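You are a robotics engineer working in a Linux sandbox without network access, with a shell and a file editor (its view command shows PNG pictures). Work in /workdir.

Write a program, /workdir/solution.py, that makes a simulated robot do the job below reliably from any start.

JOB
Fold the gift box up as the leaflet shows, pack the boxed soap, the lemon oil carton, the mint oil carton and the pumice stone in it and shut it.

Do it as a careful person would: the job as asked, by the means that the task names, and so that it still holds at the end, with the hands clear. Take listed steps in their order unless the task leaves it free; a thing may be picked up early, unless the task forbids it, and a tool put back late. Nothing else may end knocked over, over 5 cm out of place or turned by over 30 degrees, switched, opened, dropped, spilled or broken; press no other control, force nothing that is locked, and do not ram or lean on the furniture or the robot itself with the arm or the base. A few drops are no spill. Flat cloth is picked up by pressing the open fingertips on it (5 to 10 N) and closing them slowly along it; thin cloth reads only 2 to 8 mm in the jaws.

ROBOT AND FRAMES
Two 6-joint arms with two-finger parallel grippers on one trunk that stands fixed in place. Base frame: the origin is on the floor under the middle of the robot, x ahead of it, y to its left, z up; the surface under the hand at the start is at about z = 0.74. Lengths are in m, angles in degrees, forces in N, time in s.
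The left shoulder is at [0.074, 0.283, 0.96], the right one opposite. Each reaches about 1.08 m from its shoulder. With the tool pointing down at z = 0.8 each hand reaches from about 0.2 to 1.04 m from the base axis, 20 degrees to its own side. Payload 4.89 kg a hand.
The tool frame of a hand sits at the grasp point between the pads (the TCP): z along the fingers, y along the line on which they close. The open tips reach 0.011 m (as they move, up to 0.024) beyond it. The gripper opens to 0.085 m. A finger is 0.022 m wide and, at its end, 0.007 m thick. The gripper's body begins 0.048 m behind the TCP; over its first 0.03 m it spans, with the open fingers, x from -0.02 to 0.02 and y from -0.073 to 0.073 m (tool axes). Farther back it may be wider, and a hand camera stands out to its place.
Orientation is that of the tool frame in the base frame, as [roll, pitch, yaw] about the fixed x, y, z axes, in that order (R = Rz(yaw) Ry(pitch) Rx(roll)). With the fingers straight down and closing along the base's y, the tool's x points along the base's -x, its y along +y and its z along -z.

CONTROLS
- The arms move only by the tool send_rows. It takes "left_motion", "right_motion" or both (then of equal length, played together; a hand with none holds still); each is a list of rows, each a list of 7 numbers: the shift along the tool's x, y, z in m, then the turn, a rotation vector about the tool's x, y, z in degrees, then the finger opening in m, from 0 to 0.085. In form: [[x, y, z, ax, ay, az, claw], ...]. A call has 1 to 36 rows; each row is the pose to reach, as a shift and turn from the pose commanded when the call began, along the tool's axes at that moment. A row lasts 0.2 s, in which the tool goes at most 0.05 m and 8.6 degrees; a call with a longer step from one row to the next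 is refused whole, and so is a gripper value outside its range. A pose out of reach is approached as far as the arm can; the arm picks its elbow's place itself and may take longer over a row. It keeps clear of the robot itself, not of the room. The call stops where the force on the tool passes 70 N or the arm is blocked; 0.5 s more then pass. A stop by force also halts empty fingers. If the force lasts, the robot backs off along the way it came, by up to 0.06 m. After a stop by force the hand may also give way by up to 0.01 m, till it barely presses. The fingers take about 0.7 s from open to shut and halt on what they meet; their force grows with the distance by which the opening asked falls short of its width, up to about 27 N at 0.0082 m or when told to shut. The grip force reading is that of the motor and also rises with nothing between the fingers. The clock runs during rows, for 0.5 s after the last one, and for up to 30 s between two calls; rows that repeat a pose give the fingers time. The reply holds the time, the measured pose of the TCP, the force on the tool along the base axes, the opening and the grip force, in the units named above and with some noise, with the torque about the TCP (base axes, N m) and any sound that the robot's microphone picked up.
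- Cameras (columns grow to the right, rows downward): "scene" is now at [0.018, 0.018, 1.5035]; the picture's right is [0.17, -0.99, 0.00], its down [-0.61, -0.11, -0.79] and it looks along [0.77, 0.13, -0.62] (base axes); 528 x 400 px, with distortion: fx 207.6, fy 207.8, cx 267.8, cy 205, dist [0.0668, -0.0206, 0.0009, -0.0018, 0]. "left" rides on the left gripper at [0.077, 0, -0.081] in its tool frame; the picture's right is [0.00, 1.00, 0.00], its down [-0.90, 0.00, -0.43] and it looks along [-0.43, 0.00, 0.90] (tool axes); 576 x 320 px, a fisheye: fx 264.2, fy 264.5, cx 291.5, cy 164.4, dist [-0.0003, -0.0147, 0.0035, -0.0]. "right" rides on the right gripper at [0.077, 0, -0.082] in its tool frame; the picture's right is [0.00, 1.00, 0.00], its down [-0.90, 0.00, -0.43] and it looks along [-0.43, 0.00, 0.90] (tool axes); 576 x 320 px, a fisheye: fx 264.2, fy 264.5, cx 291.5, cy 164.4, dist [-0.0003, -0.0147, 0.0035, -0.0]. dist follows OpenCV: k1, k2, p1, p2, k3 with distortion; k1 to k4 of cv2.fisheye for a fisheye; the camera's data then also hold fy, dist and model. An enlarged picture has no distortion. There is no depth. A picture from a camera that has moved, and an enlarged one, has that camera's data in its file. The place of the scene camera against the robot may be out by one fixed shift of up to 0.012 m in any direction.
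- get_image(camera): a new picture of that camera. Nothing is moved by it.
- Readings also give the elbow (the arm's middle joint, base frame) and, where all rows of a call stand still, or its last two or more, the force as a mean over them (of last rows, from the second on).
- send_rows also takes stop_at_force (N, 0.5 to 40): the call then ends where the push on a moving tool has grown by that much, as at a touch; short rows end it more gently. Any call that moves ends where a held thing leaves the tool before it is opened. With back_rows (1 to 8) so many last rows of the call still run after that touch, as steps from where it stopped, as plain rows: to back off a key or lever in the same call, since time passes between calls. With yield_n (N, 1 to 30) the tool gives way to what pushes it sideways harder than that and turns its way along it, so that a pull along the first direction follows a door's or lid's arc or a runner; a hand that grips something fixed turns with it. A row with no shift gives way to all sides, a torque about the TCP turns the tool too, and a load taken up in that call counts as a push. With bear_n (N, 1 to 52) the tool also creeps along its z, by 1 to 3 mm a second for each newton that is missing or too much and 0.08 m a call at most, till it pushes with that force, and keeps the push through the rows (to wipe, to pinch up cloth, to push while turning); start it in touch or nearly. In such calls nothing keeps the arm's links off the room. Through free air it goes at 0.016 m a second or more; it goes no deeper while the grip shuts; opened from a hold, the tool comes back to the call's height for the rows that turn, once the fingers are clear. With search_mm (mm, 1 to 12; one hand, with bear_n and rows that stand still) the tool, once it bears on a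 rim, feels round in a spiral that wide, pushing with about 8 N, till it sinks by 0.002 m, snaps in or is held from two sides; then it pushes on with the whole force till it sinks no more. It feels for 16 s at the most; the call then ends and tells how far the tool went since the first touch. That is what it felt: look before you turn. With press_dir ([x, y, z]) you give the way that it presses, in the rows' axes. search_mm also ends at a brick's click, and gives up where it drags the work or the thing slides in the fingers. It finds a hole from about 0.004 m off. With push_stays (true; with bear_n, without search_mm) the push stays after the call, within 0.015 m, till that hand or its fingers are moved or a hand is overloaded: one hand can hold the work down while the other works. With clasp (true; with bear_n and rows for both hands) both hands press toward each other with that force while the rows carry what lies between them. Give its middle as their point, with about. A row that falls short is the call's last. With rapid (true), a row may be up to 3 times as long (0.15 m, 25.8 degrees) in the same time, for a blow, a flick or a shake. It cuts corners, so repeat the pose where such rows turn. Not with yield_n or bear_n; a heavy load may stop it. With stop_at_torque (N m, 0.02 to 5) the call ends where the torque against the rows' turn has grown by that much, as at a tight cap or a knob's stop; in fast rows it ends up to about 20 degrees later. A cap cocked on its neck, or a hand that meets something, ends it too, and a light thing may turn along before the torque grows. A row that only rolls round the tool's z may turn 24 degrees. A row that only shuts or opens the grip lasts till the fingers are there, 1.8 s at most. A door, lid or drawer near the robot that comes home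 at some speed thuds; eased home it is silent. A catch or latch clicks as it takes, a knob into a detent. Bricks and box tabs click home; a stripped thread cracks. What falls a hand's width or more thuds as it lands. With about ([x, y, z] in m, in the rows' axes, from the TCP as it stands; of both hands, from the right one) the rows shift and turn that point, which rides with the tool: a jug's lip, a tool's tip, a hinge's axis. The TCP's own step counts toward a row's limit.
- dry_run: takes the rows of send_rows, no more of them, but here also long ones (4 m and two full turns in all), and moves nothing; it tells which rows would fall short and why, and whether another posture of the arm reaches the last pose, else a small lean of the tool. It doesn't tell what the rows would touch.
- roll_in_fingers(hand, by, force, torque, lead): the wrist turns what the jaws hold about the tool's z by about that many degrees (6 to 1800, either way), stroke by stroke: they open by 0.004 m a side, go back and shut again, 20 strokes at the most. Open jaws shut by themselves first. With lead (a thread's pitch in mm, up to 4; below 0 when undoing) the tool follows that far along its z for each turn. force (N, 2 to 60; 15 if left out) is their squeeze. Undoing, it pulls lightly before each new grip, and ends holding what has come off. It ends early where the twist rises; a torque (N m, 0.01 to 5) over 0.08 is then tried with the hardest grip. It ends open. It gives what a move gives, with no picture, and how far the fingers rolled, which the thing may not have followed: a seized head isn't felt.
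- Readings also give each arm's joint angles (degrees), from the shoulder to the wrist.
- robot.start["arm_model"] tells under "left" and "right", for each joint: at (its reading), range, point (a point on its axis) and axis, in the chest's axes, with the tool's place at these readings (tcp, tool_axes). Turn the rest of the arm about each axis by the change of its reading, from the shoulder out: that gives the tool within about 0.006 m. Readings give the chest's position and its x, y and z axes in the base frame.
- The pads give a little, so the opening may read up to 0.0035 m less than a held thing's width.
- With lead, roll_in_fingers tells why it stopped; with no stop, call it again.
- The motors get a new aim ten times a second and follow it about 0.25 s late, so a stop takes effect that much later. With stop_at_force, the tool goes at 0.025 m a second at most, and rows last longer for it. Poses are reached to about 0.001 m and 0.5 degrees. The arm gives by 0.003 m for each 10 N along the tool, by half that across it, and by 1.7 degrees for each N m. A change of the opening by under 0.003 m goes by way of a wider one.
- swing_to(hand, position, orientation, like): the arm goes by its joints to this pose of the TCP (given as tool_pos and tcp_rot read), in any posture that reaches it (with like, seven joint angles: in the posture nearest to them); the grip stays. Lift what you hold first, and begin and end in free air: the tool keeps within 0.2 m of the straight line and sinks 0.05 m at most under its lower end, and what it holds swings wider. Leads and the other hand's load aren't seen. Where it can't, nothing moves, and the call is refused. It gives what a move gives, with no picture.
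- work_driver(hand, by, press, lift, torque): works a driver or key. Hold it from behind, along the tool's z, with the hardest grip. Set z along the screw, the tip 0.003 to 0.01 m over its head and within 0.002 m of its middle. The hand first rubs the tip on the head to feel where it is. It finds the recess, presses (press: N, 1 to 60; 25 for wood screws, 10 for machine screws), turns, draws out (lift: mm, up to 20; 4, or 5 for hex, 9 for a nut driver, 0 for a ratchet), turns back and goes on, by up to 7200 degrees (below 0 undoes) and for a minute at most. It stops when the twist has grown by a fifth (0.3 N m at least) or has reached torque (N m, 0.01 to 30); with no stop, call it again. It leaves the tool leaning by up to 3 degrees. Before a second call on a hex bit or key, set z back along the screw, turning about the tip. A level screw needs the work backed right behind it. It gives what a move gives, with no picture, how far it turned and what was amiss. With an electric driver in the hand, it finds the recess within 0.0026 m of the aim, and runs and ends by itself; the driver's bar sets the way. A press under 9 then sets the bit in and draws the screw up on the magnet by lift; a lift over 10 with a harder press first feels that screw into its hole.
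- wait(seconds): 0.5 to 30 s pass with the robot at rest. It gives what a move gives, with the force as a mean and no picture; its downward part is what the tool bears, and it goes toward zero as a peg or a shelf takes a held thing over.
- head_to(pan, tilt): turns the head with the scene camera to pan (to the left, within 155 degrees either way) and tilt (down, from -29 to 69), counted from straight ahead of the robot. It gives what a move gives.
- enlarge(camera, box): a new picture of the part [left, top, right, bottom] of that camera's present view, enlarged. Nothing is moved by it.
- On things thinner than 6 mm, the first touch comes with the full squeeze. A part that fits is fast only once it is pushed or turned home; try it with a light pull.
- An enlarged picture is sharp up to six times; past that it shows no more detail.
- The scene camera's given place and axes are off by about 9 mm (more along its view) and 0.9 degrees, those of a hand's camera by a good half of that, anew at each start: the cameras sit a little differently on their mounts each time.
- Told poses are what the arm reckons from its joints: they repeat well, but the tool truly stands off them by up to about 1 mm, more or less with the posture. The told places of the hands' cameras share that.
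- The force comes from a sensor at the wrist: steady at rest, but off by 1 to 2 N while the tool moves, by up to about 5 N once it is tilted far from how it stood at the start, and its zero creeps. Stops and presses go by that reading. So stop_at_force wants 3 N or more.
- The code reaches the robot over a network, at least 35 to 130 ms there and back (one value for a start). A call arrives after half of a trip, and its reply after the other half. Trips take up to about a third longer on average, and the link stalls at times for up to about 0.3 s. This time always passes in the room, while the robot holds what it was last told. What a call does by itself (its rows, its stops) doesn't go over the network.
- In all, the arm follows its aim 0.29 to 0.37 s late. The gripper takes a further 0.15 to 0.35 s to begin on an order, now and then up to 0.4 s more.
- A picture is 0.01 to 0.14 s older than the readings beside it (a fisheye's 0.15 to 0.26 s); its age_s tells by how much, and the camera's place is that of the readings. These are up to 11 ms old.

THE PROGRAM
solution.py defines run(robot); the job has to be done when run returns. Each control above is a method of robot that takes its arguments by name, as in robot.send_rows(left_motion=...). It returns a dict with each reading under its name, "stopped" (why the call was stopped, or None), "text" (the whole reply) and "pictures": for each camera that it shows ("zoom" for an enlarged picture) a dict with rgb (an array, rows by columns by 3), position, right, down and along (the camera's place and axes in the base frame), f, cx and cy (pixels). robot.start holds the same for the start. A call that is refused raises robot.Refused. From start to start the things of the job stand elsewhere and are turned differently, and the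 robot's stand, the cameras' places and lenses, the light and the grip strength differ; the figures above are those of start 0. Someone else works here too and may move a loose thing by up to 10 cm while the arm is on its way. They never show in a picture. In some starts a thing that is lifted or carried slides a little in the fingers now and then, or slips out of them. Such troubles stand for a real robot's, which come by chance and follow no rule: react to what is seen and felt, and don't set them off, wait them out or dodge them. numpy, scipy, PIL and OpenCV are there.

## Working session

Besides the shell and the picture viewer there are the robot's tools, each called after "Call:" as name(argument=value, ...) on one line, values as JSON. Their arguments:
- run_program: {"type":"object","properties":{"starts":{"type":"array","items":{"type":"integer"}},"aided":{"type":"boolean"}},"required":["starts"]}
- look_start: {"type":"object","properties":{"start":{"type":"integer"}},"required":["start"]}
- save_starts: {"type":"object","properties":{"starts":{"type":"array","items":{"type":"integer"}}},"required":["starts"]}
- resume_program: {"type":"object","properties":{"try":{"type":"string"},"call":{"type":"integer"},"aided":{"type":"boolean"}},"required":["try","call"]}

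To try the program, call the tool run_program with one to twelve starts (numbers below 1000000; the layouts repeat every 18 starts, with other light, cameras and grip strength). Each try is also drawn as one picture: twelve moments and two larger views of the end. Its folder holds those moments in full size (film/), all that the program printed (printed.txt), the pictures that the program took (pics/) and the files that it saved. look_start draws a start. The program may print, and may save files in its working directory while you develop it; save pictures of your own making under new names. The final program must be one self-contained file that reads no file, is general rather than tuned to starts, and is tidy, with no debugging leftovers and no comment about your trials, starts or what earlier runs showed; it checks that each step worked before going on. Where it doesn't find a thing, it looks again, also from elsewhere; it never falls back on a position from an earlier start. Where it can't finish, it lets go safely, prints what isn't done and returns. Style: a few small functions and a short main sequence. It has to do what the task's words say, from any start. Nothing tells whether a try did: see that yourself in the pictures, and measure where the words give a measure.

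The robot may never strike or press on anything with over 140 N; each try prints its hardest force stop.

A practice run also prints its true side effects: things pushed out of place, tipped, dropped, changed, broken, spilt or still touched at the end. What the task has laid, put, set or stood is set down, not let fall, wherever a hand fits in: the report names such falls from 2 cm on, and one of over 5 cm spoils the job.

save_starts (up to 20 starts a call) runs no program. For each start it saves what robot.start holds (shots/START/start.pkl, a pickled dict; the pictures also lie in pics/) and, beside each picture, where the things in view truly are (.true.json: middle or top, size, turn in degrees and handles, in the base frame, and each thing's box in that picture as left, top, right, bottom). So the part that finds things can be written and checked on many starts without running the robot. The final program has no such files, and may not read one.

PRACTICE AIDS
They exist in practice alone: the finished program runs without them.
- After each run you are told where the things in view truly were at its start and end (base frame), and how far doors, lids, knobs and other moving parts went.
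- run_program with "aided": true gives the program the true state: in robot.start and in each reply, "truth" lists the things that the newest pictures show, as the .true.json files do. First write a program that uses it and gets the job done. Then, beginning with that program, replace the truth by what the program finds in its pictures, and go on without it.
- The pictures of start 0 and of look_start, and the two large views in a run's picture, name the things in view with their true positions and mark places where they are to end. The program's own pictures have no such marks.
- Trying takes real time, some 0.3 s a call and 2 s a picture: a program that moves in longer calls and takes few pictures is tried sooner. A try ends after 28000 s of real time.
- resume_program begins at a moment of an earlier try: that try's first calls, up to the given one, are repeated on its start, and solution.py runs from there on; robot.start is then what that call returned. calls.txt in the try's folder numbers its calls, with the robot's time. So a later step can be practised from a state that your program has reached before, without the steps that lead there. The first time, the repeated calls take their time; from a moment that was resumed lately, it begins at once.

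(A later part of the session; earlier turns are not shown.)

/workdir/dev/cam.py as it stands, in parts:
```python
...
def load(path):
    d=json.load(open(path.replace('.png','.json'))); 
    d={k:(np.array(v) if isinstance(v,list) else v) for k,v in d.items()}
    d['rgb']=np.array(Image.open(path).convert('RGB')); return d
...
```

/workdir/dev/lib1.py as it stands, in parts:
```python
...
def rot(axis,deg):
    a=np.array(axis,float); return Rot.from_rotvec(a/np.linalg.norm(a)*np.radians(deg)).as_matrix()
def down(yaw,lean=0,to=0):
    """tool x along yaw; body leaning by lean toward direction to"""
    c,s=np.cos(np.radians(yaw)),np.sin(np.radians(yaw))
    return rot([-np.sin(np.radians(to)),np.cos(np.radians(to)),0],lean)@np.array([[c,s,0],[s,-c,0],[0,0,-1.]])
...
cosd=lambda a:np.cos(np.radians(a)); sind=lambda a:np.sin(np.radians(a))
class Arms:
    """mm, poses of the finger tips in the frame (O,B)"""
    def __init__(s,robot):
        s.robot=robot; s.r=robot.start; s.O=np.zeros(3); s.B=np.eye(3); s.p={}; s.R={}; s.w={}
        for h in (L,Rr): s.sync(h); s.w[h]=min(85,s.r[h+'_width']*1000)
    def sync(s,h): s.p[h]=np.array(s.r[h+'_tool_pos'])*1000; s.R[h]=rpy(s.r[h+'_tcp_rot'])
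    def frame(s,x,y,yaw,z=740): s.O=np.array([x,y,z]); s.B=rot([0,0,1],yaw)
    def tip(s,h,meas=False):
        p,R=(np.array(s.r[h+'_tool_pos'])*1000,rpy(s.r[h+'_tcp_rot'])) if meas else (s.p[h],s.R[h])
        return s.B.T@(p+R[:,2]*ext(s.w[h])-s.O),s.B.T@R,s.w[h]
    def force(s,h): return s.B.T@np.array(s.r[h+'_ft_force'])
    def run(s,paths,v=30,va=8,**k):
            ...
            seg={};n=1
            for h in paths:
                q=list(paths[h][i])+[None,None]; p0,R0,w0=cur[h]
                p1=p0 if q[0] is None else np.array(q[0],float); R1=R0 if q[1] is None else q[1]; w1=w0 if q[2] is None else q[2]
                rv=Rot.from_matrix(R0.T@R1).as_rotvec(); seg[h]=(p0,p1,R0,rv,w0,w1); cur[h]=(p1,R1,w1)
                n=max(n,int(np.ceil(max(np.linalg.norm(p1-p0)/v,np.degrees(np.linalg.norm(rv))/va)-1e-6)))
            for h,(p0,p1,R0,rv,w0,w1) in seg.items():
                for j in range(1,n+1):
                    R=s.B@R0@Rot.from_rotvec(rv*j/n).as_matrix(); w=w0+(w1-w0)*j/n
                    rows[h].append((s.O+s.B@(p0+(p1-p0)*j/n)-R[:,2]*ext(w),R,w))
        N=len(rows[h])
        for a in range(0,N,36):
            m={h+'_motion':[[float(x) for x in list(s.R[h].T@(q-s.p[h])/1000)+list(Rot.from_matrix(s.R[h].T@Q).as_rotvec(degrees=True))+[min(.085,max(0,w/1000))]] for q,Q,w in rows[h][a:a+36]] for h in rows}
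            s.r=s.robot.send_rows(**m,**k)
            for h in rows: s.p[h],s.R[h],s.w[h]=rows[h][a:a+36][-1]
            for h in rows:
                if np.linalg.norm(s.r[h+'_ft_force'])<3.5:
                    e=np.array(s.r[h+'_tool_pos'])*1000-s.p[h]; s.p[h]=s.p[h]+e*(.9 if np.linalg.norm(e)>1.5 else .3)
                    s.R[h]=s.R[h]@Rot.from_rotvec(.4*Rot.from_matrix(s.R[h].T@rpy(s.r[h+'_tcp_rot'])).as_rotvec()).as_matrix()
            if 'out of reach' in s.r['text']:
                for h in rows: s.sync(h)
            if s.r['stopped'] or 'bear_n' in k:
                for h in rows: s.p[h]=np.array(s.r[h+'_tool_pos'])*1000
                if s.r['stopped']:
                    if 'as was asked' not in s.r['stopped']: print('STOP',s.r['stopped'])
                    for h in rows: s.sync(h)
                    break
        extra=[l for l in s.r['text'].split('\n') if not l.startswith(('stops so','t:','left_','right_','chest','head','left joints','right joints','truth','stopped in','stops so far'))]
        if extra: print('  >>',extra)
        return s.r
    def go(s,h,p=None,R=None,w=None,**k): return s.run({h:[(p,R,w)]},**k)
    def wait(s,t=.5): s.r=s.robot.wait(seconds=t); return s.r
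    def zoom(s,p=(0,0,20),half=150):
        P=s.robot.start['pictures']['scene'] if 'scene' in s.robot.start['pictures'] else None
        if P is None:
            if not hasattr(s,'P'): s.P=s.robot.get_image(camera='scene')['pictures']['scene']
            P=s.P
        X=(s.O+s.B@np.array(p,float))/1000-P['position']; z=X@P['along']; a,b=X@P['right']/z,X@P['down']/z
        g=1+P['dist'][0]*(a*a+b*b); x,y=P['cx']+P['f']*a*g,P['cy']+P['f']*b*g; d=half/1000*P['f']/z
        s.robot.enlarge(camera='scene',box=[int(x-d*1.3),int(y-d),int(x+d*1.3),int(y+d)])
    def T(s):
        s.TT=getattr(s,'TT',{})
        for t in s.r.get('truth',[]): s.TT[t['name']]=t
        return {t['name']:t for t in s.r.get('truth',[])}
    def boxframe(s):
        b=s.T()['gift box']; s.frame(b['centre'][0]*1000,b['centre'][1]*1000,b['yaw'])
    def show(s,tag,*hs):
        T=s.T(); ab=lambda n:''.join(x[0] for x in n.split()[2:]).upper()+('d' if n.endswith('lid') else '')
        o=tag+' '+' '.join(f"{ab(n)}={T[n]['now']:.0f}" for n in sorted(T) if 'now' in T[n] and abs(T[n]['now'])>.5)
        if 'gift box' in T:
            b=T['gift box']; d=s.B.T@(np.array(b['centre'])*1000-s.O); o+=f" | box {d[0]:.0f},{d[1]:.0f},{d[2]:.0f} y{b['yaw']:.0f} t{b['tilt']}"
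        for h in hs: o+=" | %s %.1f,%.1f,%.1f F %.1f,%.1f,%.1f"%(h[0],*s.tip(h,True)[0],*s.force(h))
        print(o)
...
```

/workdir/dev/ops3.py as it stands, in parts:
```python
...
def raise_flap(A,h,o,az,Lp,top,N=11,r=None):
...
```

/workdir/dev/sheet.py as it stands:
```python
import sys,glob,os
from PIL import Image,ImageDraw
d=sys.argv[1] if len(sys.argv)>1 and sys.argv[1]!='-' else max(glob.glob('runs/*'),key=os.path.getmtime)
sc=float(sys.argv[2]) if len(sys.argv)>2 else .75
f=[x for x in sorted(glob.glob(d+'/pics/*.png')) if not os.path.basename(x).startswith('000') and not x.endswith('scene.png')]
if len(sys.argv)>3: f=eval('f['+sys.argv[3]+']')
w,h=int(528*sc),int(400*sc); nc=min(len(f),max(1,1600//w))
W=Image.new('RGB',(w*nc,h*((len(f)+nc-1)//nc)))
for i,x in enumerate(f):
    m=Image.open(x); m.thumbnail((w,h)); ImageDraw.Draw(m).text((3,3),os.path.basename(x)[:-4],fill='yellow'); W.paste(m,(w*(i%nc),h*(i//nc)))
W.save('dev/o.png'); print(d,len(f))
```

View /workdir/dev/o.png

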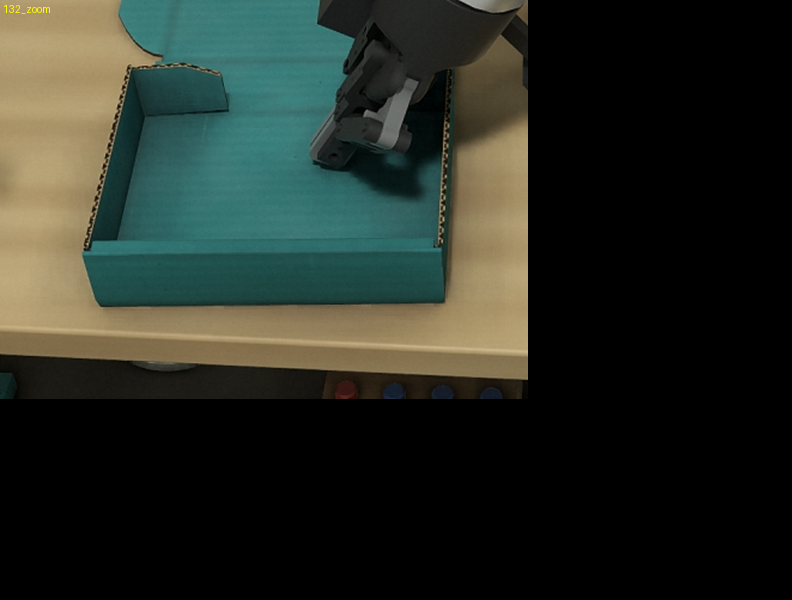

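```bash
cd /workdir; python3 - <<'E'
s=open('dev/lib1.py').read()
s=s.replace("s.p={}; s.R={}; s.w={}","s.p={}; s.R={}; s.w={}; s.fl={L:np.eye(3),Rr:np.eye(3)}")
s=s.replace("s.B.T@R,s.w[h]\n","s.B.T@R@s.fl[h],s.w[h]\n")
s=s.replace("R=s.B@R0@Rot.from_rotvec(rv*j/n).as_matrix();","R=s.B@R0@Rot.from_rotvec(rv*j/n).as_matrix()@s.fl[h];")
s=s.replace("""            if 'out of reach' in s.r['text']:
                for h in rows: s.sync(h)
""","""            if 'out of reach' in s.r['text']: print(s.r['text'][:300]); raise SystemExit
""")
open('dev/lib1.py','w').write(s)
E
cat dev/lib1.py dev/ops3.py > solution.py; cat >> solution.py <<'E'
def run(robot):
    A=Arms(robot); A.boxframe(); A.w[L]=40; A.w[Rr]=0; A.show('s',L,Rr)
    A.fl[L]=rot(Z,180)
    A.run({L:[((160,250,150),down(90),40),((160,190,150),down(0),40)]})
    raise_flap(A,L,(87,191,0),0,35,135,6)
    A.fl[L]=np.eye(3)
    A.run({L:[((160,290,150),down(180),40),((0,340,150),down(180)),((-160,290,150),down(180)),((-160,190,120),down(180))]})
    raise_flap(A,L,(-87,191,0),180,35,135,6)
    A.run({L:[((-160,290,120),down(135),40),((0,310,120),down(90))]})
    raise_flap(A,L,(0,247.5,0),90,34.5,150,9)
    A.run({L:[((0,300,150),)],Rr:[((0,100,120),)]}); A.zoom((0,120,20),170)
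E
python3 - <<'E'
s=open('/workdir/solution.py').read()
s=s.replace("""    A.fl[L]=rot(Z,180)
    A.run({L:[((160,250,150),down(90),40),((160,190,150),down(0),40)]})""","""    A.run({L:[((-100,330,200),down(180),40),((160,330,170),)]})
    A.fl[L]=rot(Z,180)
    A.run({L:[((160,190,150),down(0),40)]})""")
open('/workdir/solution.py','w').write(s)
E
tail -6 runs/031_start13/calls.txt
```

```text
104 253.4 s send_rows
105 257.4 s send_rows
106 259.1 s send_rows
107 265.1 s send_rows
108 266.3 s send_rows
109 271.0 s send_rows
```

Call:
resume_program(try="031_start13", call=106, aided=true)

```text
start 13: the program ran to its end; ended at 343 s after 31 calls; force stops 0; side effects: none; picture: runs/032_start13/film.png
truly, at the start (base frame, m): gift box middle [0.739, 0.205, 0.741], turned -79.0 degrees; boxed soap middle [0.951, -0.003, 0.762], turned -88.0 degrees; gift box inside top [0.74, 0.205, 0.743], turned -79.0 degrees; lemon oil carton middle [0.837, 0.001, 0.764], turned -8.0 degrees; mint oil carton middle [0.833, -0.094, 0.764], turned 3.0 degrees; pumice stone middle [0.948, -0.113, 0.76], turned -12.0 degrees; gift box inner wall middle [0.599, 0.178, 0.741], turned to -0.0 degrees (shut 90.0, open 0.0); gift box wall top middle [0.623, 0.183, 0.741], turned to -0.0 degrees (shut 90.0, open 0.0); gift box left front ear middle [0.624, 0.298, 0.741], turned to -0.0 degrees (shut 90.0, open 0.0); goods board middle [0.89, -0.051, 0.744], turned -92.0 degrees; gift box front wall middle [0.647, 0.187, 0.741], turned to -0.0 degrees (shut 90.0, open 0.0); gift box right front ear middle [0.666, 0.076, 0.741], turned to -0.0 degrees (shut 90.0, open 0.0); gift box right side middle [0.76, 0.094, 0.741], turned to 0.0 degrees (shut 90.0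, open 0.0); gift box left side middle [0.717, 0.316, 0.741], turned to 0.0 degrees (shut 90.0, open 0.0); gift box right back ear middle [0.851, 0.111, 0.741], turned to 0.0 degrees (shut 90.0, open 0.0)
truly, at the end (base frame, m): gift box middle [0.691, 0.166, 0.742], turned 0.0 degrees; boxed soap middle [0.951, -0.003, 0.762], turned -88.0 degrees; gift box inside top [0.691, 0.168, 0.743], turned 0.0 degrees; lemon oil carton middle [0.837, 0.001, 0.764], turned -8.0 degrees; mint oil carton middle [0.833, -0.094, 0.764], turned 3.0 degrees; gift box left back ear middle [0.623, 0.236, 0.763], turned to 85.5 degrees (shut 90.0, open 0.0); gift box back wall middle [0.691, 0.26, 0.742], turned to -0.0 degrees (shut 90.0, open 0.0); gift box right back ear middle [0.759, 0.236, 0.763], turned to 87.0 degrees (shut 90.0, open 0.0); gift box lid middle [0.69, 0.348, 0.742], turned to 0.0 degrees (shut 90.0, open 0.0); gift box left side middle [0.6, 0.166, 0.763], turned to 88.8 degrees (shut 90.0, open 0.0); gift box lid flap middle [0.69, 0.414, 0.759], turned to 90.7 degrees (shut 90.0, open 0.0); gift box right side middle [0.783, 0.167, 0.763], turned to 88.8 degrees (shut 90.0, open 0.0); gift box left lid wing middle [0.601, 0.35, 0.757], turned to 81.3 degrees (shut 90.0, open 0.0); gift box right lid wing middle [0.779, 0.351, 0.758], turned to 85.7 degrees (shut 90.0, open 0.0); gift box wall top middle [0.692, 0.098, 0.785], turned to 85.6 degrees (shut 90.0, open 0.0); gift box inner wall middle [0.692, 0.102, 0.764], turned to 93.4 degrees (shut 90.0, open 0.0)
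truly, parts that move: gift box inner wall turns from 90 (shut) to 0 (open) degrees: -0 at the start, -0 to 94.4 on the way, 93.4 at the end; gift box wall top turns from 90 (shut) to 0 (open) degrees: -0 at the start, -0 to 86.3 on the way, 85.6 at the end; gift box left front ear turns from 90 (shut) to 0 (open) degrees: -0 at the start, -0 to -0 on the way, -0 at the end; gift box front wall turns from 90 (shut) to 0 (open) degrees: -0 at the start, -0 to 89.5 on the way, 89.3 at the end; gift box right front ear turns from 90 (shut) to 0 (open) degrees: -0 at the start, -0 to -0 on the way, -0 at the end; gift box right side turns from 90 (shut) to 0 (open) degrees: 0 at the start, 0 to 88.9 on the way, 88.8 at the end; gift box left side turns from 90 (shut) to 0 (open) degrees: 0 at the start, 0 to 88.9 on the way, 88.8 at the end; gift box right back ear turns from 90 (shut) to 0 (open) degrees: 0 at the start, 0 to 87.2 on the way, 87 at the end
s FW=89 IW=93 LBE=86 LS=89 RBE=87 RS=89 WT=86 | box 0,0,1 y0 t0 | l -84.6,325.2,200.8 F 0.2,0.0,0.0 | r 0.2,180.1,7.8 F -5.5,-7.4,21.1
edge FW=89 IW=93 LBE=86 LS=89 RBE=87 RS=89 WT=86 | box 0,0,2 y0 t0 | l 134.3,190.8,0.5 F 2.4,0.8,0.3
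over FW=89 IW=93 LBE=86 LS=89 RBE=87 RLW=16 RS=89 WT=86 | box 0,1,2 y0 t0 | l 132.3,191.3,6.4 F 13.6,0.0,-1.0
top FW=89 IW=93 LBE=86 LS=89 RBE=87 RLW=154 RS=89 WT=86 | box 1,1,2 y0 t0 | l 73.3,190.9,9.4 F 3.4,-0.3,1.6
rel FW=89 IW=93 LBE=86 LS=89 RBE=87 RLW=86 RS=89 WT=86 | box 1,1,2 y0 t0 | l 120.1,191.2,68.5 F 0.1,-0.3,-0.7
edge FW=89 IW=93 LBE=86 LS=89 RBE=87 RLW=86 RS=89 WT=86 | box 1,1,2 y0 t0 | l -134.9,190.2,-2.6 F -0.4,0.1,0.0
over FW=89 IW=93 LBE=86 LLW=13 LS=89 RBE=87 RLW=86 RS=89 WT=86 | box 2,1,2 y0 t0 | l -131.7,192.3,1.1 F -8.6,0.1,-1.8
top FW=89 IW=93 LBE=86 LLW=146 LS=89 RBE=87 RLW=86 RS=89 WT=86 | box 2,1,2 y0 t0 | l -73.6,192.3,12.5 F -1.2,0.5,3.3
rel FW=89 IW=93 LBE=86 LLW=81 LS=89 RBE=87 RLW=86 RS=89 WT=86 | box 2,1,2 y0 t0 | l -122.6,190.3,68.9 F 0.4,0.1,0.3
edge FW=89 IW=93 LBE=86 LLW=81 LS=89 LF=1 RBE=87 RLW=86 RS=89 WT=86 | box 2,1,2 y0 t0 | l -0.1,295.9,1.1 F 0.4,1.3,0.8
over FW=89 IW=93 LBE=86 LLW=81 LS=89 LF=14 RBE=87 RLW=86 RS=89 WT=86 | box 3,0,2 y0 t0 | l -0.0,293.9,4.9 F 0.0,11.4,-1.8
top FW=89 IW=93 LBE=86 LLW=81 LS=89 LF=156 RBE=87 RLW=86 RS=89 WT=86 | box 3,0,2 y0 t0 | l 0.8,234.5,8.4 F -0.5,3.2,9.1
rel FW=89 IW=93 LBE=86 LLW=81 LS=89 LF=91 RBE=87 RLW=86 RS=89 WT=86 | box 3,0,2 y0 t0 | l -1.0,281.3,67.1 F -0.1,-0.1,-0.4
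```

```bash
cd /workdir; d=$(ls -d runs/* | tail -1); python3 dev/sheet.py $d 1.5 -1:; tail -1 $d/calls.txt
```

```text
runs/032_start13 1
137 342.7 s enlarge
```

View /workdir/dev/o.png

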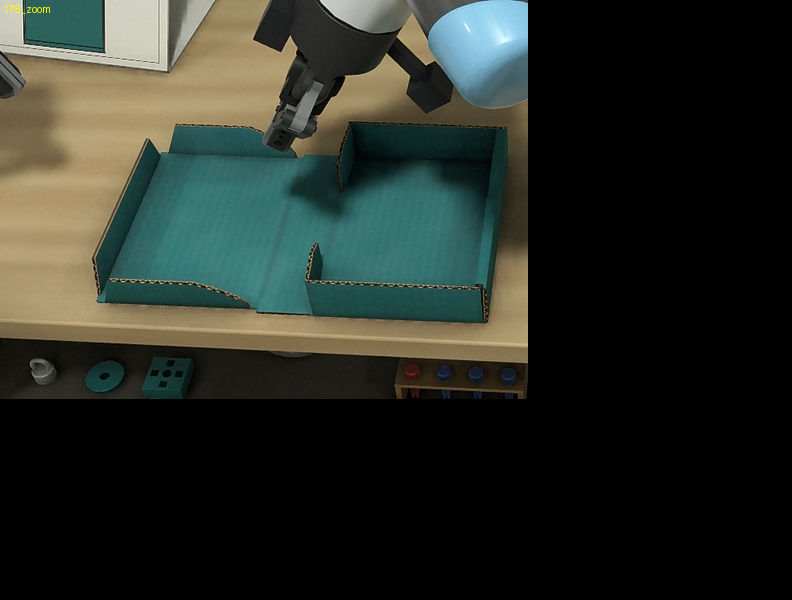

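```bash
cd /workdir
cat dev/lib1.py dev/ops3.py > solution.py; cat >> solution.py <<'E'
def lidpose(bw,ld):
    """origin at the lid hinge and rotation of the lid (flat = identity)"""
    return np.array([0,71.6+43*cosd(bw),1.4+43*sind(bw)]),rot([1,0,0],bw+ld)
def run(robot):
    A=Arms(robot); A.boxframe(); A.w[L]=0; A.w[Rr]=0; A.show('s',L,Rr)
    Rh=down(-90,40,-90); p=np.array([91.5,-35,24])
    A.run({Rr:[((0,-35,120),),(p-Rh[:,2]*70,Rh,30),(p,)],L:[((-87,300,120),down(90,40,90),30),(None,),(None,)]}); A.run({Rr:[(None,None,0)]*6})
    def grip(a,w=0,back=0):
        o,Q=lidpose(a,0); R=Q@down(90,40,90); return (o+Q@np.array([-88.5,80,13])-R[:,2]*back,R,w)
    A.run({L:[grip(0,30,60),grip(0,30)]}); A.run({L:[(None,None,0)]*6}); A.show('grip %.1f %.1f'%(A.r['left_width']*1000,A.r['right_width']*1000),L,Rr)
    A.run({L:[grip(a) for a in range(5,91,5)]}); A.wait(4); A.show('90',L,Rr); A.zoom((0,60,80),170)
    A.run({L:[grip(a) for a in range(85,54,-5)]+[grip(55,30)]*4+[grip(55,30,60)]}); A.show('rel',L,Rr)
    A.run({L:[((-200,130,230),down(90)),((-200,300,200),),((0,300,150),down(90,45,90),0)]}); A.zoom((0,60,80),170)
E
```

```text
(no output)
```

Call:
resume_program(try="032_start13", call=137, aided=true)

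```text
start 13: the program ran to its end; ended at 376 s after 11 calls; force stops 0; side effects: none; picture: runs/033_start13/film.png
truly, at the start (base frame, m): gift box middle [0.739, 0.205, 0.741], turned -79.0 degrees; boxed soap middle [0.951, -0.003, 0.762], turned -88.0 degrees; gift box inside top [0.74, 0.205, 0.743], turned -79.0 degrees; lemon oil carton middle [0.837, 0.001, 0.764], turned -8.0 degrees; mint oil carton middle [0.833, -0.094, 0.764], turned 3.0 degrees; pumice stone middle [0.948, -0.113, 0.76], turned -12.0 degrees; gift box inner wall middle [0.599, 0.178, 0.741], turned to -0.0 degrees (shut 90.0, open 0.0); gift box wall top middle [0.623, 0.183, 0.741], turned to -0.0 degrees (shut 90.0, open 0.0); gift box left front ear middle [0.624, 0.298, 0.741], turned to -0.0 degrees (shut 90.0, open 0.0); goods board middle [0.89, -0.051, 0.744], turned -92.0 degrees; gift box front wall middle [0.647, 0.187, 0.741], turned to -0.0 degrees (shut 90.0, open 0.0); gift box right front ear middle [0.666, 0.076, 0.741], turned to -0.0 degrees (shut 90.0, open 0.0); gift box right side middle [0.76, 0.094, 0.741], turned to 0.0 degrees (shut 90.0, open 0.0); gift box left side middle [0.717, 0.316, 0.741], turned to 0.0 degrees (shut 90.0, open 0.0); gift box right back ear middle [0.851, 0.111, 0.741], turned to 0.0 degrees (shut 90.0, open 0.0)
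truly, at the end (base frame, m): gift box middle [0.694, 0.184, 0.741], turned 2.0 degrees; boxed soap middle [0.951, -0.003, 0.762], turned -88.0 degrees; gift box inside top [0.694, 0.186, 0.743], turned 2.0 degrees; lemon oil carton middle [0.837, 0.001, 0.764], turned -8.0 degrees; mint oil carton middle [0.833, -0.094, 0.764], turned 3.0 degrees; gift box right side middle [0.785, 0.187, 0.763], turned to 91.7 degrees (shut 90.0, open 0.0); gift box wall top middle [0.696, 0.115, 0.785], turned to 88.5 degrees (shut 90.0, open 0.0); gift box front wall middle [0.697, 0.112, 0.763], turned to 89.3 degrees (shut 90.0, open 0.0); gift box inner wall middle [0.696, 0.119, 0.764], turned to 90.5 degrees (shut 90.0, open 0.0); gift box lid flap middle [0.686, 0.382, 0.865], turned to 90.5 degrees (shut 90.0, open 0.0); gift box right back ear middle [0.758, 0.256, 0.762], turned to 87.7 degrees (shut 90.0, open 0.0); gift box left front ear middle [0.632, 0.113, 0.763], turned to 89.5 degrees (shut 90.0, open 0.0); gift box lid middle [0.688, 0.341, 0.81], turned to -1.0 degrees (shut 90.0, open 0.0); gift box back wall middle [0.69, 0.272, 0.755], turned to 39.5 degrees (shut 90.0, open 0.0); gift box right lid wing middle [0.776, 0.336, 0.825], turned to 85.6 degrees (shut 90.0, open 0.0); gift box left side middle [0.602, 0.18, 0.763], turned to 89.1 degrees (shut 90.0, open 0.0)
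truly, parts that move: gift box inner wall turns from 90 (shut) to 0 (open) degrees: -0 at the start, -0 to 93.4 on the way, 90.5 at the end; gift box wall top turns from 90 (shut) to 0 (open) degrees: -0 at the start, -0 to 89 on the way, 88.5 at the end; gift box left front ear turns from 90 (shut) to 0 (open) degrees: -0 at the start, -0 to 89.5 on the way, 89.5 at the end; gift box front wall turns from 90 (shut) to 0 (open) degrees: -0 at the start, -0 to 90.6 on the way, 89.3 at the end; gift box right front ear turns from 90 (shut) to 0 (open) degrees: -0 at the start, -0 to -0 on the way, -0 at the end; gift box right side turns from 90 (shut) to 0 (open) degrees: 0 at the start, 0 to 91.8 on the way, 91.7 at the end; gift box left side turns from 90 (shut) to 0 (open) degrees: 0 at the start, 0 to 89.1 on the way, 89.1 at the end; gift box right back ear turns from 90 (shut) to 0 (open) degrees: 0 at the start, 0 to 89.4 on the way, 87.7 at the end
s IW=93 LBE=86 LLW=81 LS=89 LF=91 RBE=87 RLW=86 RS=89 WT=86 | box 0,0,2 y0 t0 | l -0.3,303.9,149.2 F 0.2,-0.3,-1.0 | r -1.8,104.4,105.1 F 0.5,-2.9,-1.5
STOP stopped in row 5 (right hand): the held thing left the tool; the commanded pose is now the measured one
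grip 2.7 33.3 FW=89 IW=90 LBE=85 LFE=90 LLW=90 LF=91 RBE=87 RS=92 WT=89 | box -1,22,2 y0 t0 | l -88.2,195.0,15.8 F 0.3,0.2,1.3 | r 92.4,-35.1,25.9 F 1.0,-3.3,-1.3
90 BW=88 FW=91 IW=90 LBE=89 LLW=86 LS=89 Ld=-5 LF=90 RBE=89 RS=92 WT=88 | box 1,14,12 y4 t8 | l -89.3,59.8,124.9 F -3.1,4.6,-0.5 | r 93.8,-36.7,27.6 F 4.2,-7.4,1.9
rel BW=40 FW=89 IW=90 LBE=86 LLW=81 LS=89 Ld=-1 LF=90 RBE=88 RS=92 WT=88 | box 3,18,1 y2 t0 | l -89.0,115.5,167.7 F 0.2,-0.1,-0.7 | r 92.4,-35.0,25.9 F 1.1,-3.9,-1.6
```

```bash
cd /workdir; d=$(ls -d runs/* | tail -1); python3 dev/sheet.py $d 1.2 -2:; tail -1 $d/calls.txt
```

```text
runs/033_start13 2
148 376.3 s enlarge
```

View /workdir/dev/o.png

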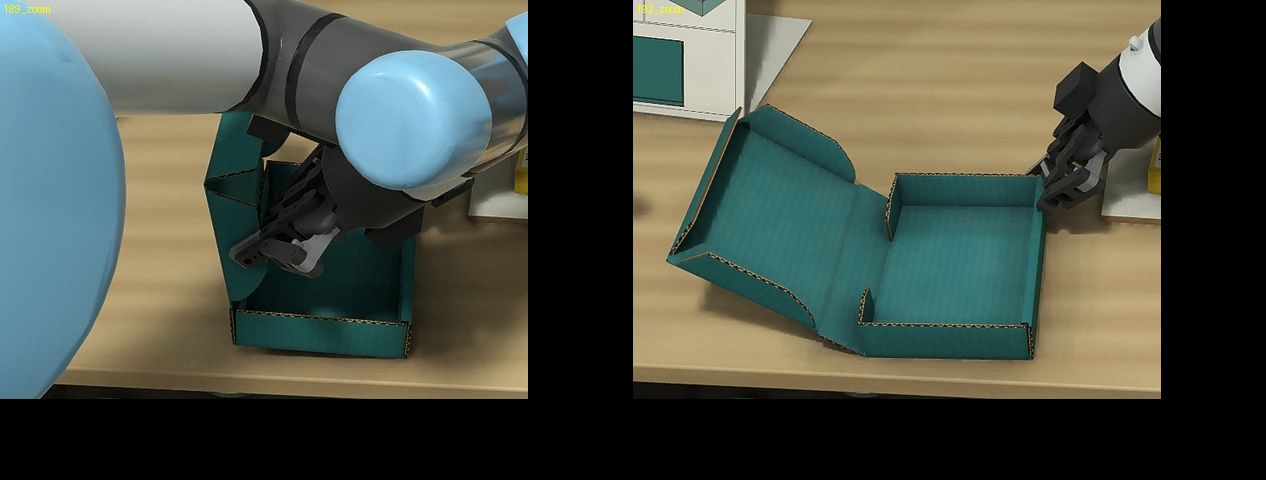

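```bash
cd /workdir; python3 -c "
import json
for t in json.load(open('shots/13/pics/000_scene.true.json')):
    if 'gift box ' not in t['name'] or 'inside' in t['name']: print(t)
"; cat dev/lib1.py dev/ops3.py > solution.py; cat >> solution.py <<'E'
def run(robot):
    A=Arms(robot); A.w[L]=0; A.w[Rr]=30; A.frame(694,184,2)
    p,R,_=A.tip(Rr); A.go(Rr,p-R[:,2]*60+[0,-10,30]); O,B=A.O.copy(),A.B.copy()
    for (x,y,yaw,w,h,lean),(u,v,py) in (((951,-3,-178,72,26,22),(-50,0,178)),((837,1,172,30,30,0),(35,32,178)),((833,-94,183,30,30,0),(35,-25,178))):
        A.frame(0,0,0,749); R=down(yaw,lean,yaw); op=min(85,w+25)
        A.run({Rr:[((x,y,110),R,op),((x,y,10),)]}); A.run({Rr:[(None,None,0)]*6}); A.w[Rr]=0
        A.go(Rr,A.tip(Rr)[0]+[0,0,100]); A.wait(1); print(A.r['right_width'],A.r['right_mean force'])
        z=A.tip(Rr)[0][2]-100
        A.O,A.B=O,B; R=down(py,lean,py)
        A.run({Rr:[((u,v,120),R),((u,v,z+3.5),)]}); A.w[Rr]=w-2; A.run({Rr:[(None,None,w+6)]*5+[((u,v,120),)]}); A.wait(1); print(A.r['right_mean force'])
    A.zoom((0,60,50),170)
E
```

```text
Traceback (most recent call last):
  File "<string>", line 4, in <module>
    if 'gift box ' not in t['name'] or 'inside' in t['name']: print(t)
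                          ~^^^^^^^^
TypeError: string indices must be integers, not 'str'
```

Call:
resume_program(try="033_start13", call=148, aided=true)

```text
start 13: the program ran to its end; ended at 406 s after 13 calls; force stops 0; side effects: bath lemon is still touched; picture: runs/034_start13/film.png
truly, at the start (base frame, m): gift box middle [0.739, 0.205, 0.741], turned -79.0 degrees; boxed soap middle [0.951, -0.003, 0.762], turned -88.0 degrees; gift box inside top [0.74, 0.205, 0.743], turned -79.0 degrees; lemon oil carton middle [0.837, 0.001, 0.764], turned -8.0 degrees; mint oil carton middle [0.833, -0.094, 0.764], turned 3.0 degrees; pumice stone middle [0.948, -0.113, 0.76], turned -12.0 degrees; gift box inner wall middle [0.599, 0.178, 0.741], turned to -0.0 degrees (shut 90.0, open 0.0); gift box wall top middle [0.623, 0.183, 0.741], turned to -0.0 degrees (shut 90.0, open 0.0); gift box left front ear middle [0.624, 0.298, 0.741], turned to -0.0 degrees (shut 90.0, open 0.0); goods board middle [0.89, -0.051, 0.744], turned -92.0 degrees; gift box front wall middle [0.647, 0.187, 0.741], turned to -0.0 degrees (shut 90.0, open 0.0); gift box right front ear middle [0.666, 0.076, 0.741], turned to -0.0 degrees (shut 90.0, open 0.0); gift box right side middle [0.76, 0.094, 0.741], turned to 0.0 degrees (shut 90.0, open 0.0); gift box left side middle [0.717, 0.316, 0.741], turned to 0.0 degrees (shut 90.0, open 0.0); gift box right back ear middle [0.851, 0.111, 0.741], turned to 0.0 degrees (shut 90.0, open 0.0)
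truly, at the end (base frame, m): gift box middle [0.694, 0.184, 0.741], turned 2.0 degrees; boxed soap middle [0.642, 0.182, 0.756], turned -90.0 degrees; gift box inside top [0.694, 0.186, 0.743], turned 2.0 degrees; lemon oil carton middle [0.741, 0.183, 0.864], turned -1.0 degrees; mint oil carton middle [0.833, -0.094, 0.764], turned 3.0 degrees; pumice stone middle [0.948, -0.113, 0.76], turned -12.0 degrees; gift box lid flap middle [0.686, 0.382, 0.865], turned to 90.5 degrees (shut 90.0, open 0.0); gift box right side middle [0.785, 0.187, 0.763], turned to 91.7 degrees (shut 90.0, open 0.0); gift box wall top middle [0.696, 0.115, 0.785], turned to 88.5 degrees (shut 90.0, open 0.0); gift box right back ear middle [0.758, 0.256, 0.762], turned to 87.7 degrees (shut 90.0, open 0.0); gift box inner wall middle [0.696, 0.119, 0.764], turned to 90.5 degrees (shut 90.0, open 0.0); gift box front wall middle [0.697, 0.112, 0.763], turned to 89.3 degrees (shut 90.0, open 0.0); gift box back wall middle [0.69, 0.272, 0.755], turned to 39.5 degrees (shut 90.0, open 0.0); gift box right lid wing middle [0.776, 0.336, 0.825], turned to 85.6 degrees (shut 90.0, open 0.0); gift box lid middle [0.688, 0.341, 0.81], turned to -1.0 degrees (shut 90.0, open 0.0); gift box left front ear middle [0.632, 0.113, 0.763], turned to 89.5 degrees (shut 90.0, open 0.0)
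truly, parts that move: gift box inner wall turns from 90 (shut) to 0 (open) degrees: -0 at the start, -0 to 93.4 on the way, 90.5 at the end; gift box wall top turns from 90 (shut) to 0 (open) degrees: -0 at the start, -0 to 89 on the way, 88.5 at the end; gift box left front ear turns from 90 (shut) to 0 (open) degrees: -0 at the start, -0 to 89.5 on the way, 89.5 at the end; gift box front wall turns from 90 (shut) to 0 (open) degrees: -0 at the start, -0 to 90.6 on the way, 89.3 at the end; gift box right front ear turns from 90 (shut) to 0 (open) degrees: -0 at the start, -0 to -0 on the way, -0 at the end; gift box right side turns from 90 (shut) to 0 (open) degrees: 0 at the start, 0 to 91.8 on the way, 91.7 at the end; gift box left side turns from 90 (shut) to 0 (open) degrees: 0 at the start, 0 to 89.1 on the way, 89.1 at the end; gift box right back ear turns from 90 (shut) to 0 (open) degrees: 0 at the start, 0 to 89.4 on the way, 87.7 at the end
0.0721 [-1.05, -1.35, -0.08]
[-0.84, -1.9, 0.1]
0.0299 [-0.07, -0.77, -1.67]
t: 405.7
left_tool_pos: [0.6911, 0.4831, 0.9069]
left_tcp_rot: [179.9, 45.0, 90.0]
left_ft_force: [0.4, 0.2, -0.3]
left_ft_torque: [-0.04, 0.02, -0.04]
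left_width: 0.0
left_finger_force: 32.2
left_joint angles: [-31.8, 32.7, 0.0, 86.7, 91.7, 53.1, -131.3]
left_elbow: [0.259, 0.535, 1.3181]
right_too
```

```bash
cd /workdir; d=$(ls -d runs/* | tail -1); python3 dev/sheet.py $d 1.2 -1:; tail -1 $d/calls.txt
```

```text
runs/034_start13 1
161 405.7 s send_rows
```

View /workdir/dev/o.png

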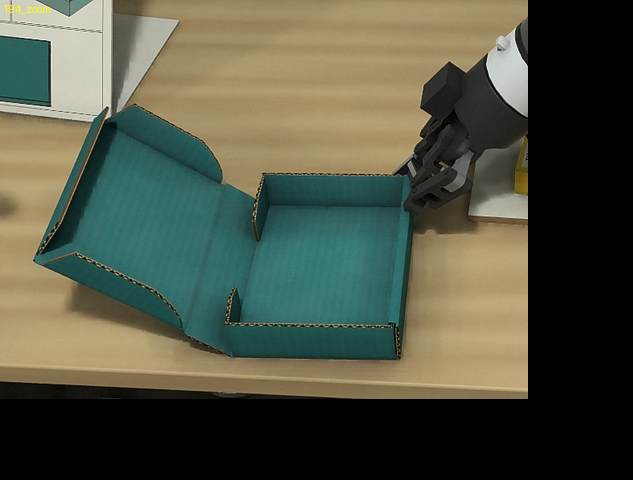

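```bash
cd /workdir; cat dev/lib1.py dev/ops3.py > solution.py; cat >> solution.py <<'E'
def run(robot):
    A=Arms(robot); A.w[L]=0; A.w[Rr]=0; A.frame(694,184,2); O,B=A.O.copy(),A.B.copy()
    R=down(178); A.run({Rr:[((30,15,100),R),((30,15,13.5),)]}); A.wait(.5); A.w[Rr]=28; A.run({Rr:[(None,None,36)]*5+[((30,15,100),)]})
    A.frame(0,0,0,749); R=down(183)
    A.run({Rr:[((833,-94,110),R,55),((833,-94,16),)]}); A.wait(1); print(A.r['right_mean force']); A.run({Rr:[(None,None,0)]*6})
    A.go(Rr,(833,-94,110)); A.wait(1); print(A.r['right_width'],A.r['right_mean force'])
    A.O,A.B=O,B; R=down(178)
    A.run({Rr:[((30,-30,110),R),((30,-30,19.5),)]}); A.w[Rr]=28; A.run({Rr:[(None,None,36)]*5+[((30,-30,110),),((30,-200,110),down(-90,30,-90),0)]})
    A.zoom((0,60,50),170)
E
```

```text
(no output)
```

Call:
resume_program(try="034_start13", call=161, aided=true)

```text
start 13: the program ran to its end; ended at 432 s after 12 calls; force stops 0; side effects: none; picture: runs/035_start13/film.png
truly, at the start (base frame, m): gift box middle [0.739, 0.205, 0.741], turned -79.0 degrees; boxed soap middle [0.951, -0.003, 0.762], turned -88.0 degrees; gift box inside top [0.74, 0.205, 0.743], turned -79.0 degrees; lemon oil carton middle [0.837, 0.001, 0.764], turned -8.0 degrees; mint oil carton middle [0.833, -0.094, 0.764], turned 3.0 degrees; pumice stone middle [0.948, -0.113, 0.76], turned -12.0 degrees; gift box inner wall middle [0.599, 0.178, 0.741], turned to -0.0 degrees (shut 90.0, open 0.0); gift box wall top middle [0.623, 0.183, 0.741], turned to -0.0 degrees (shut 90.0, open 0.0); gift box left front ear middle [0.624, 0.298, 0.741], turned to -0.0 degrees (shut 90.0, open 0.0); goods board middle [0.89, -0.051, 0.744], turned -92.0 degrees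; gift box front wall middle [0.647, 0.187, 0.741], turned to -0.0 degrees (shut 90.0, open 0.0); gift box right front ear middle [0.666, 0.076, 0.741], turned to -0.0 degrees (shut 90.0, open 0.0); gift box right side middle [0.76, 0.094, 0.741], turned to 0.0 degrees (shut 90.0, open 0.0); gift box left side middle [0.717, 0.316, 0.741], turned to 0.0 degrees (shut 90.0, open 0.0); gift box right back ear middle [0.851, 0.111, 0.741], turned to 0.0 degrees (shut 90.0, open 0.0)
truly, at the end (base frame, m): gift box middle [0.694, 0.182, 0.741], turned 2.0 degrees; boxed soap middle [0.642, 0.181, 0.756], turned -90.0 degrees; gift box inside top [0.694, 0.184, 0.743], turned 2.0 degrees; lemon oil carton middle [0.723, 0.206, 0.758], turned 1.0 degrees; mint oil carton middle [0.728, 0.154, 0.758], turned 0.0 degrees; pumice stone middle [0.948, -0.113, 0.76], turned -12.0 degrees; gift box lid flap middle [0.688, 0.38, 0.865], turned to 90.5 degrees (shut 90.0, open 0.0); gift box wall top middle [0.696, 0.114, 0.785], turned to 88.5 degrees (shut 90.0, open 0.0); gift box lid middle [0.689, 0.339, 0.81], turned to -1.0 degrees (shut 90.0, open 0.0); gift box front wall middle [0.696, 0.11, 0.763], turned to 89.3 degrees (shut 90.0, open 0.0); gift box right lid wing middle [0.778, 0.334, 0.825], turned to 85.6 degrees (shut 90.0, open 0.0); gift box left lid wing middle [0.6, 0.329, 0.824], turned to 81.3 degrees (shut 90.0, open 0.0); gift box left front ear middle [0.631, 0.112, 0.763], turned to 89.5 degrees (shut 90.0, open 0.0); goods board middle [0.89, -0.051, 0.744], turned -92.0 degrees; gift box right side middle [0.785, 0.185, 0.763], turned to 91.7 degrees (shut 90.0, open 0.0); gift box back wall middle [0.691, 0.271, 0.755], turned to 39.4 degrees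 (shut 90.0, open 0.0)
truly, parts that move: gift box inner wall turns from 90 (shut) to 0 (open) degrees: -0 at the start, -0 to -0 on the way, -0 at the end; gift box wall top turns from 90 (shut) to 0 (open) degrees: -0 at the start, -0 to 88.5 on the way, 88.5 at the end; gift box left front ear turns from 90 (shut) to 0 (open) degrees: -0 at the start, -0 to 89.5 on the way, 89.5 at the end; gift box front wall turns from 90 (shut) to 0 (open) degrees: -0 at the start, -0 to 89.3 on the way, 89.3 at the end; gift box right front ear turns from 90 (shut) to 0 (open) degrees: -0 at the start, -0 to -0 on the way, -0 at the end; gift box right side turns from 90 (shut) to 0 (open) degrees: 0 at the start, 0 to 91.7 on the way, 91.7 at the end; gift box left side turns from 90 (shut) to 0 (open) degrees: 0 at the start, 0 to 89.1 on the way, 89.1 at the end; gift box right back ear turns from 90 (shut) to 0 (open) degrees: 0 at the start, 0 to 87.7 on the way, 87.7 at the end
[-0.92, 0.06, -0.65]
0.0299 [-0.69, -0.32, -1.06]
```

```bash
cd /workdir; d=$(ls -d runs/* | tail -1); python3 dev/sheet.py $d 1.2 -1:; tail -1 $d/calls.txt
```

```text
runs/035_start13 1
173 431.5 s enlarge
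```

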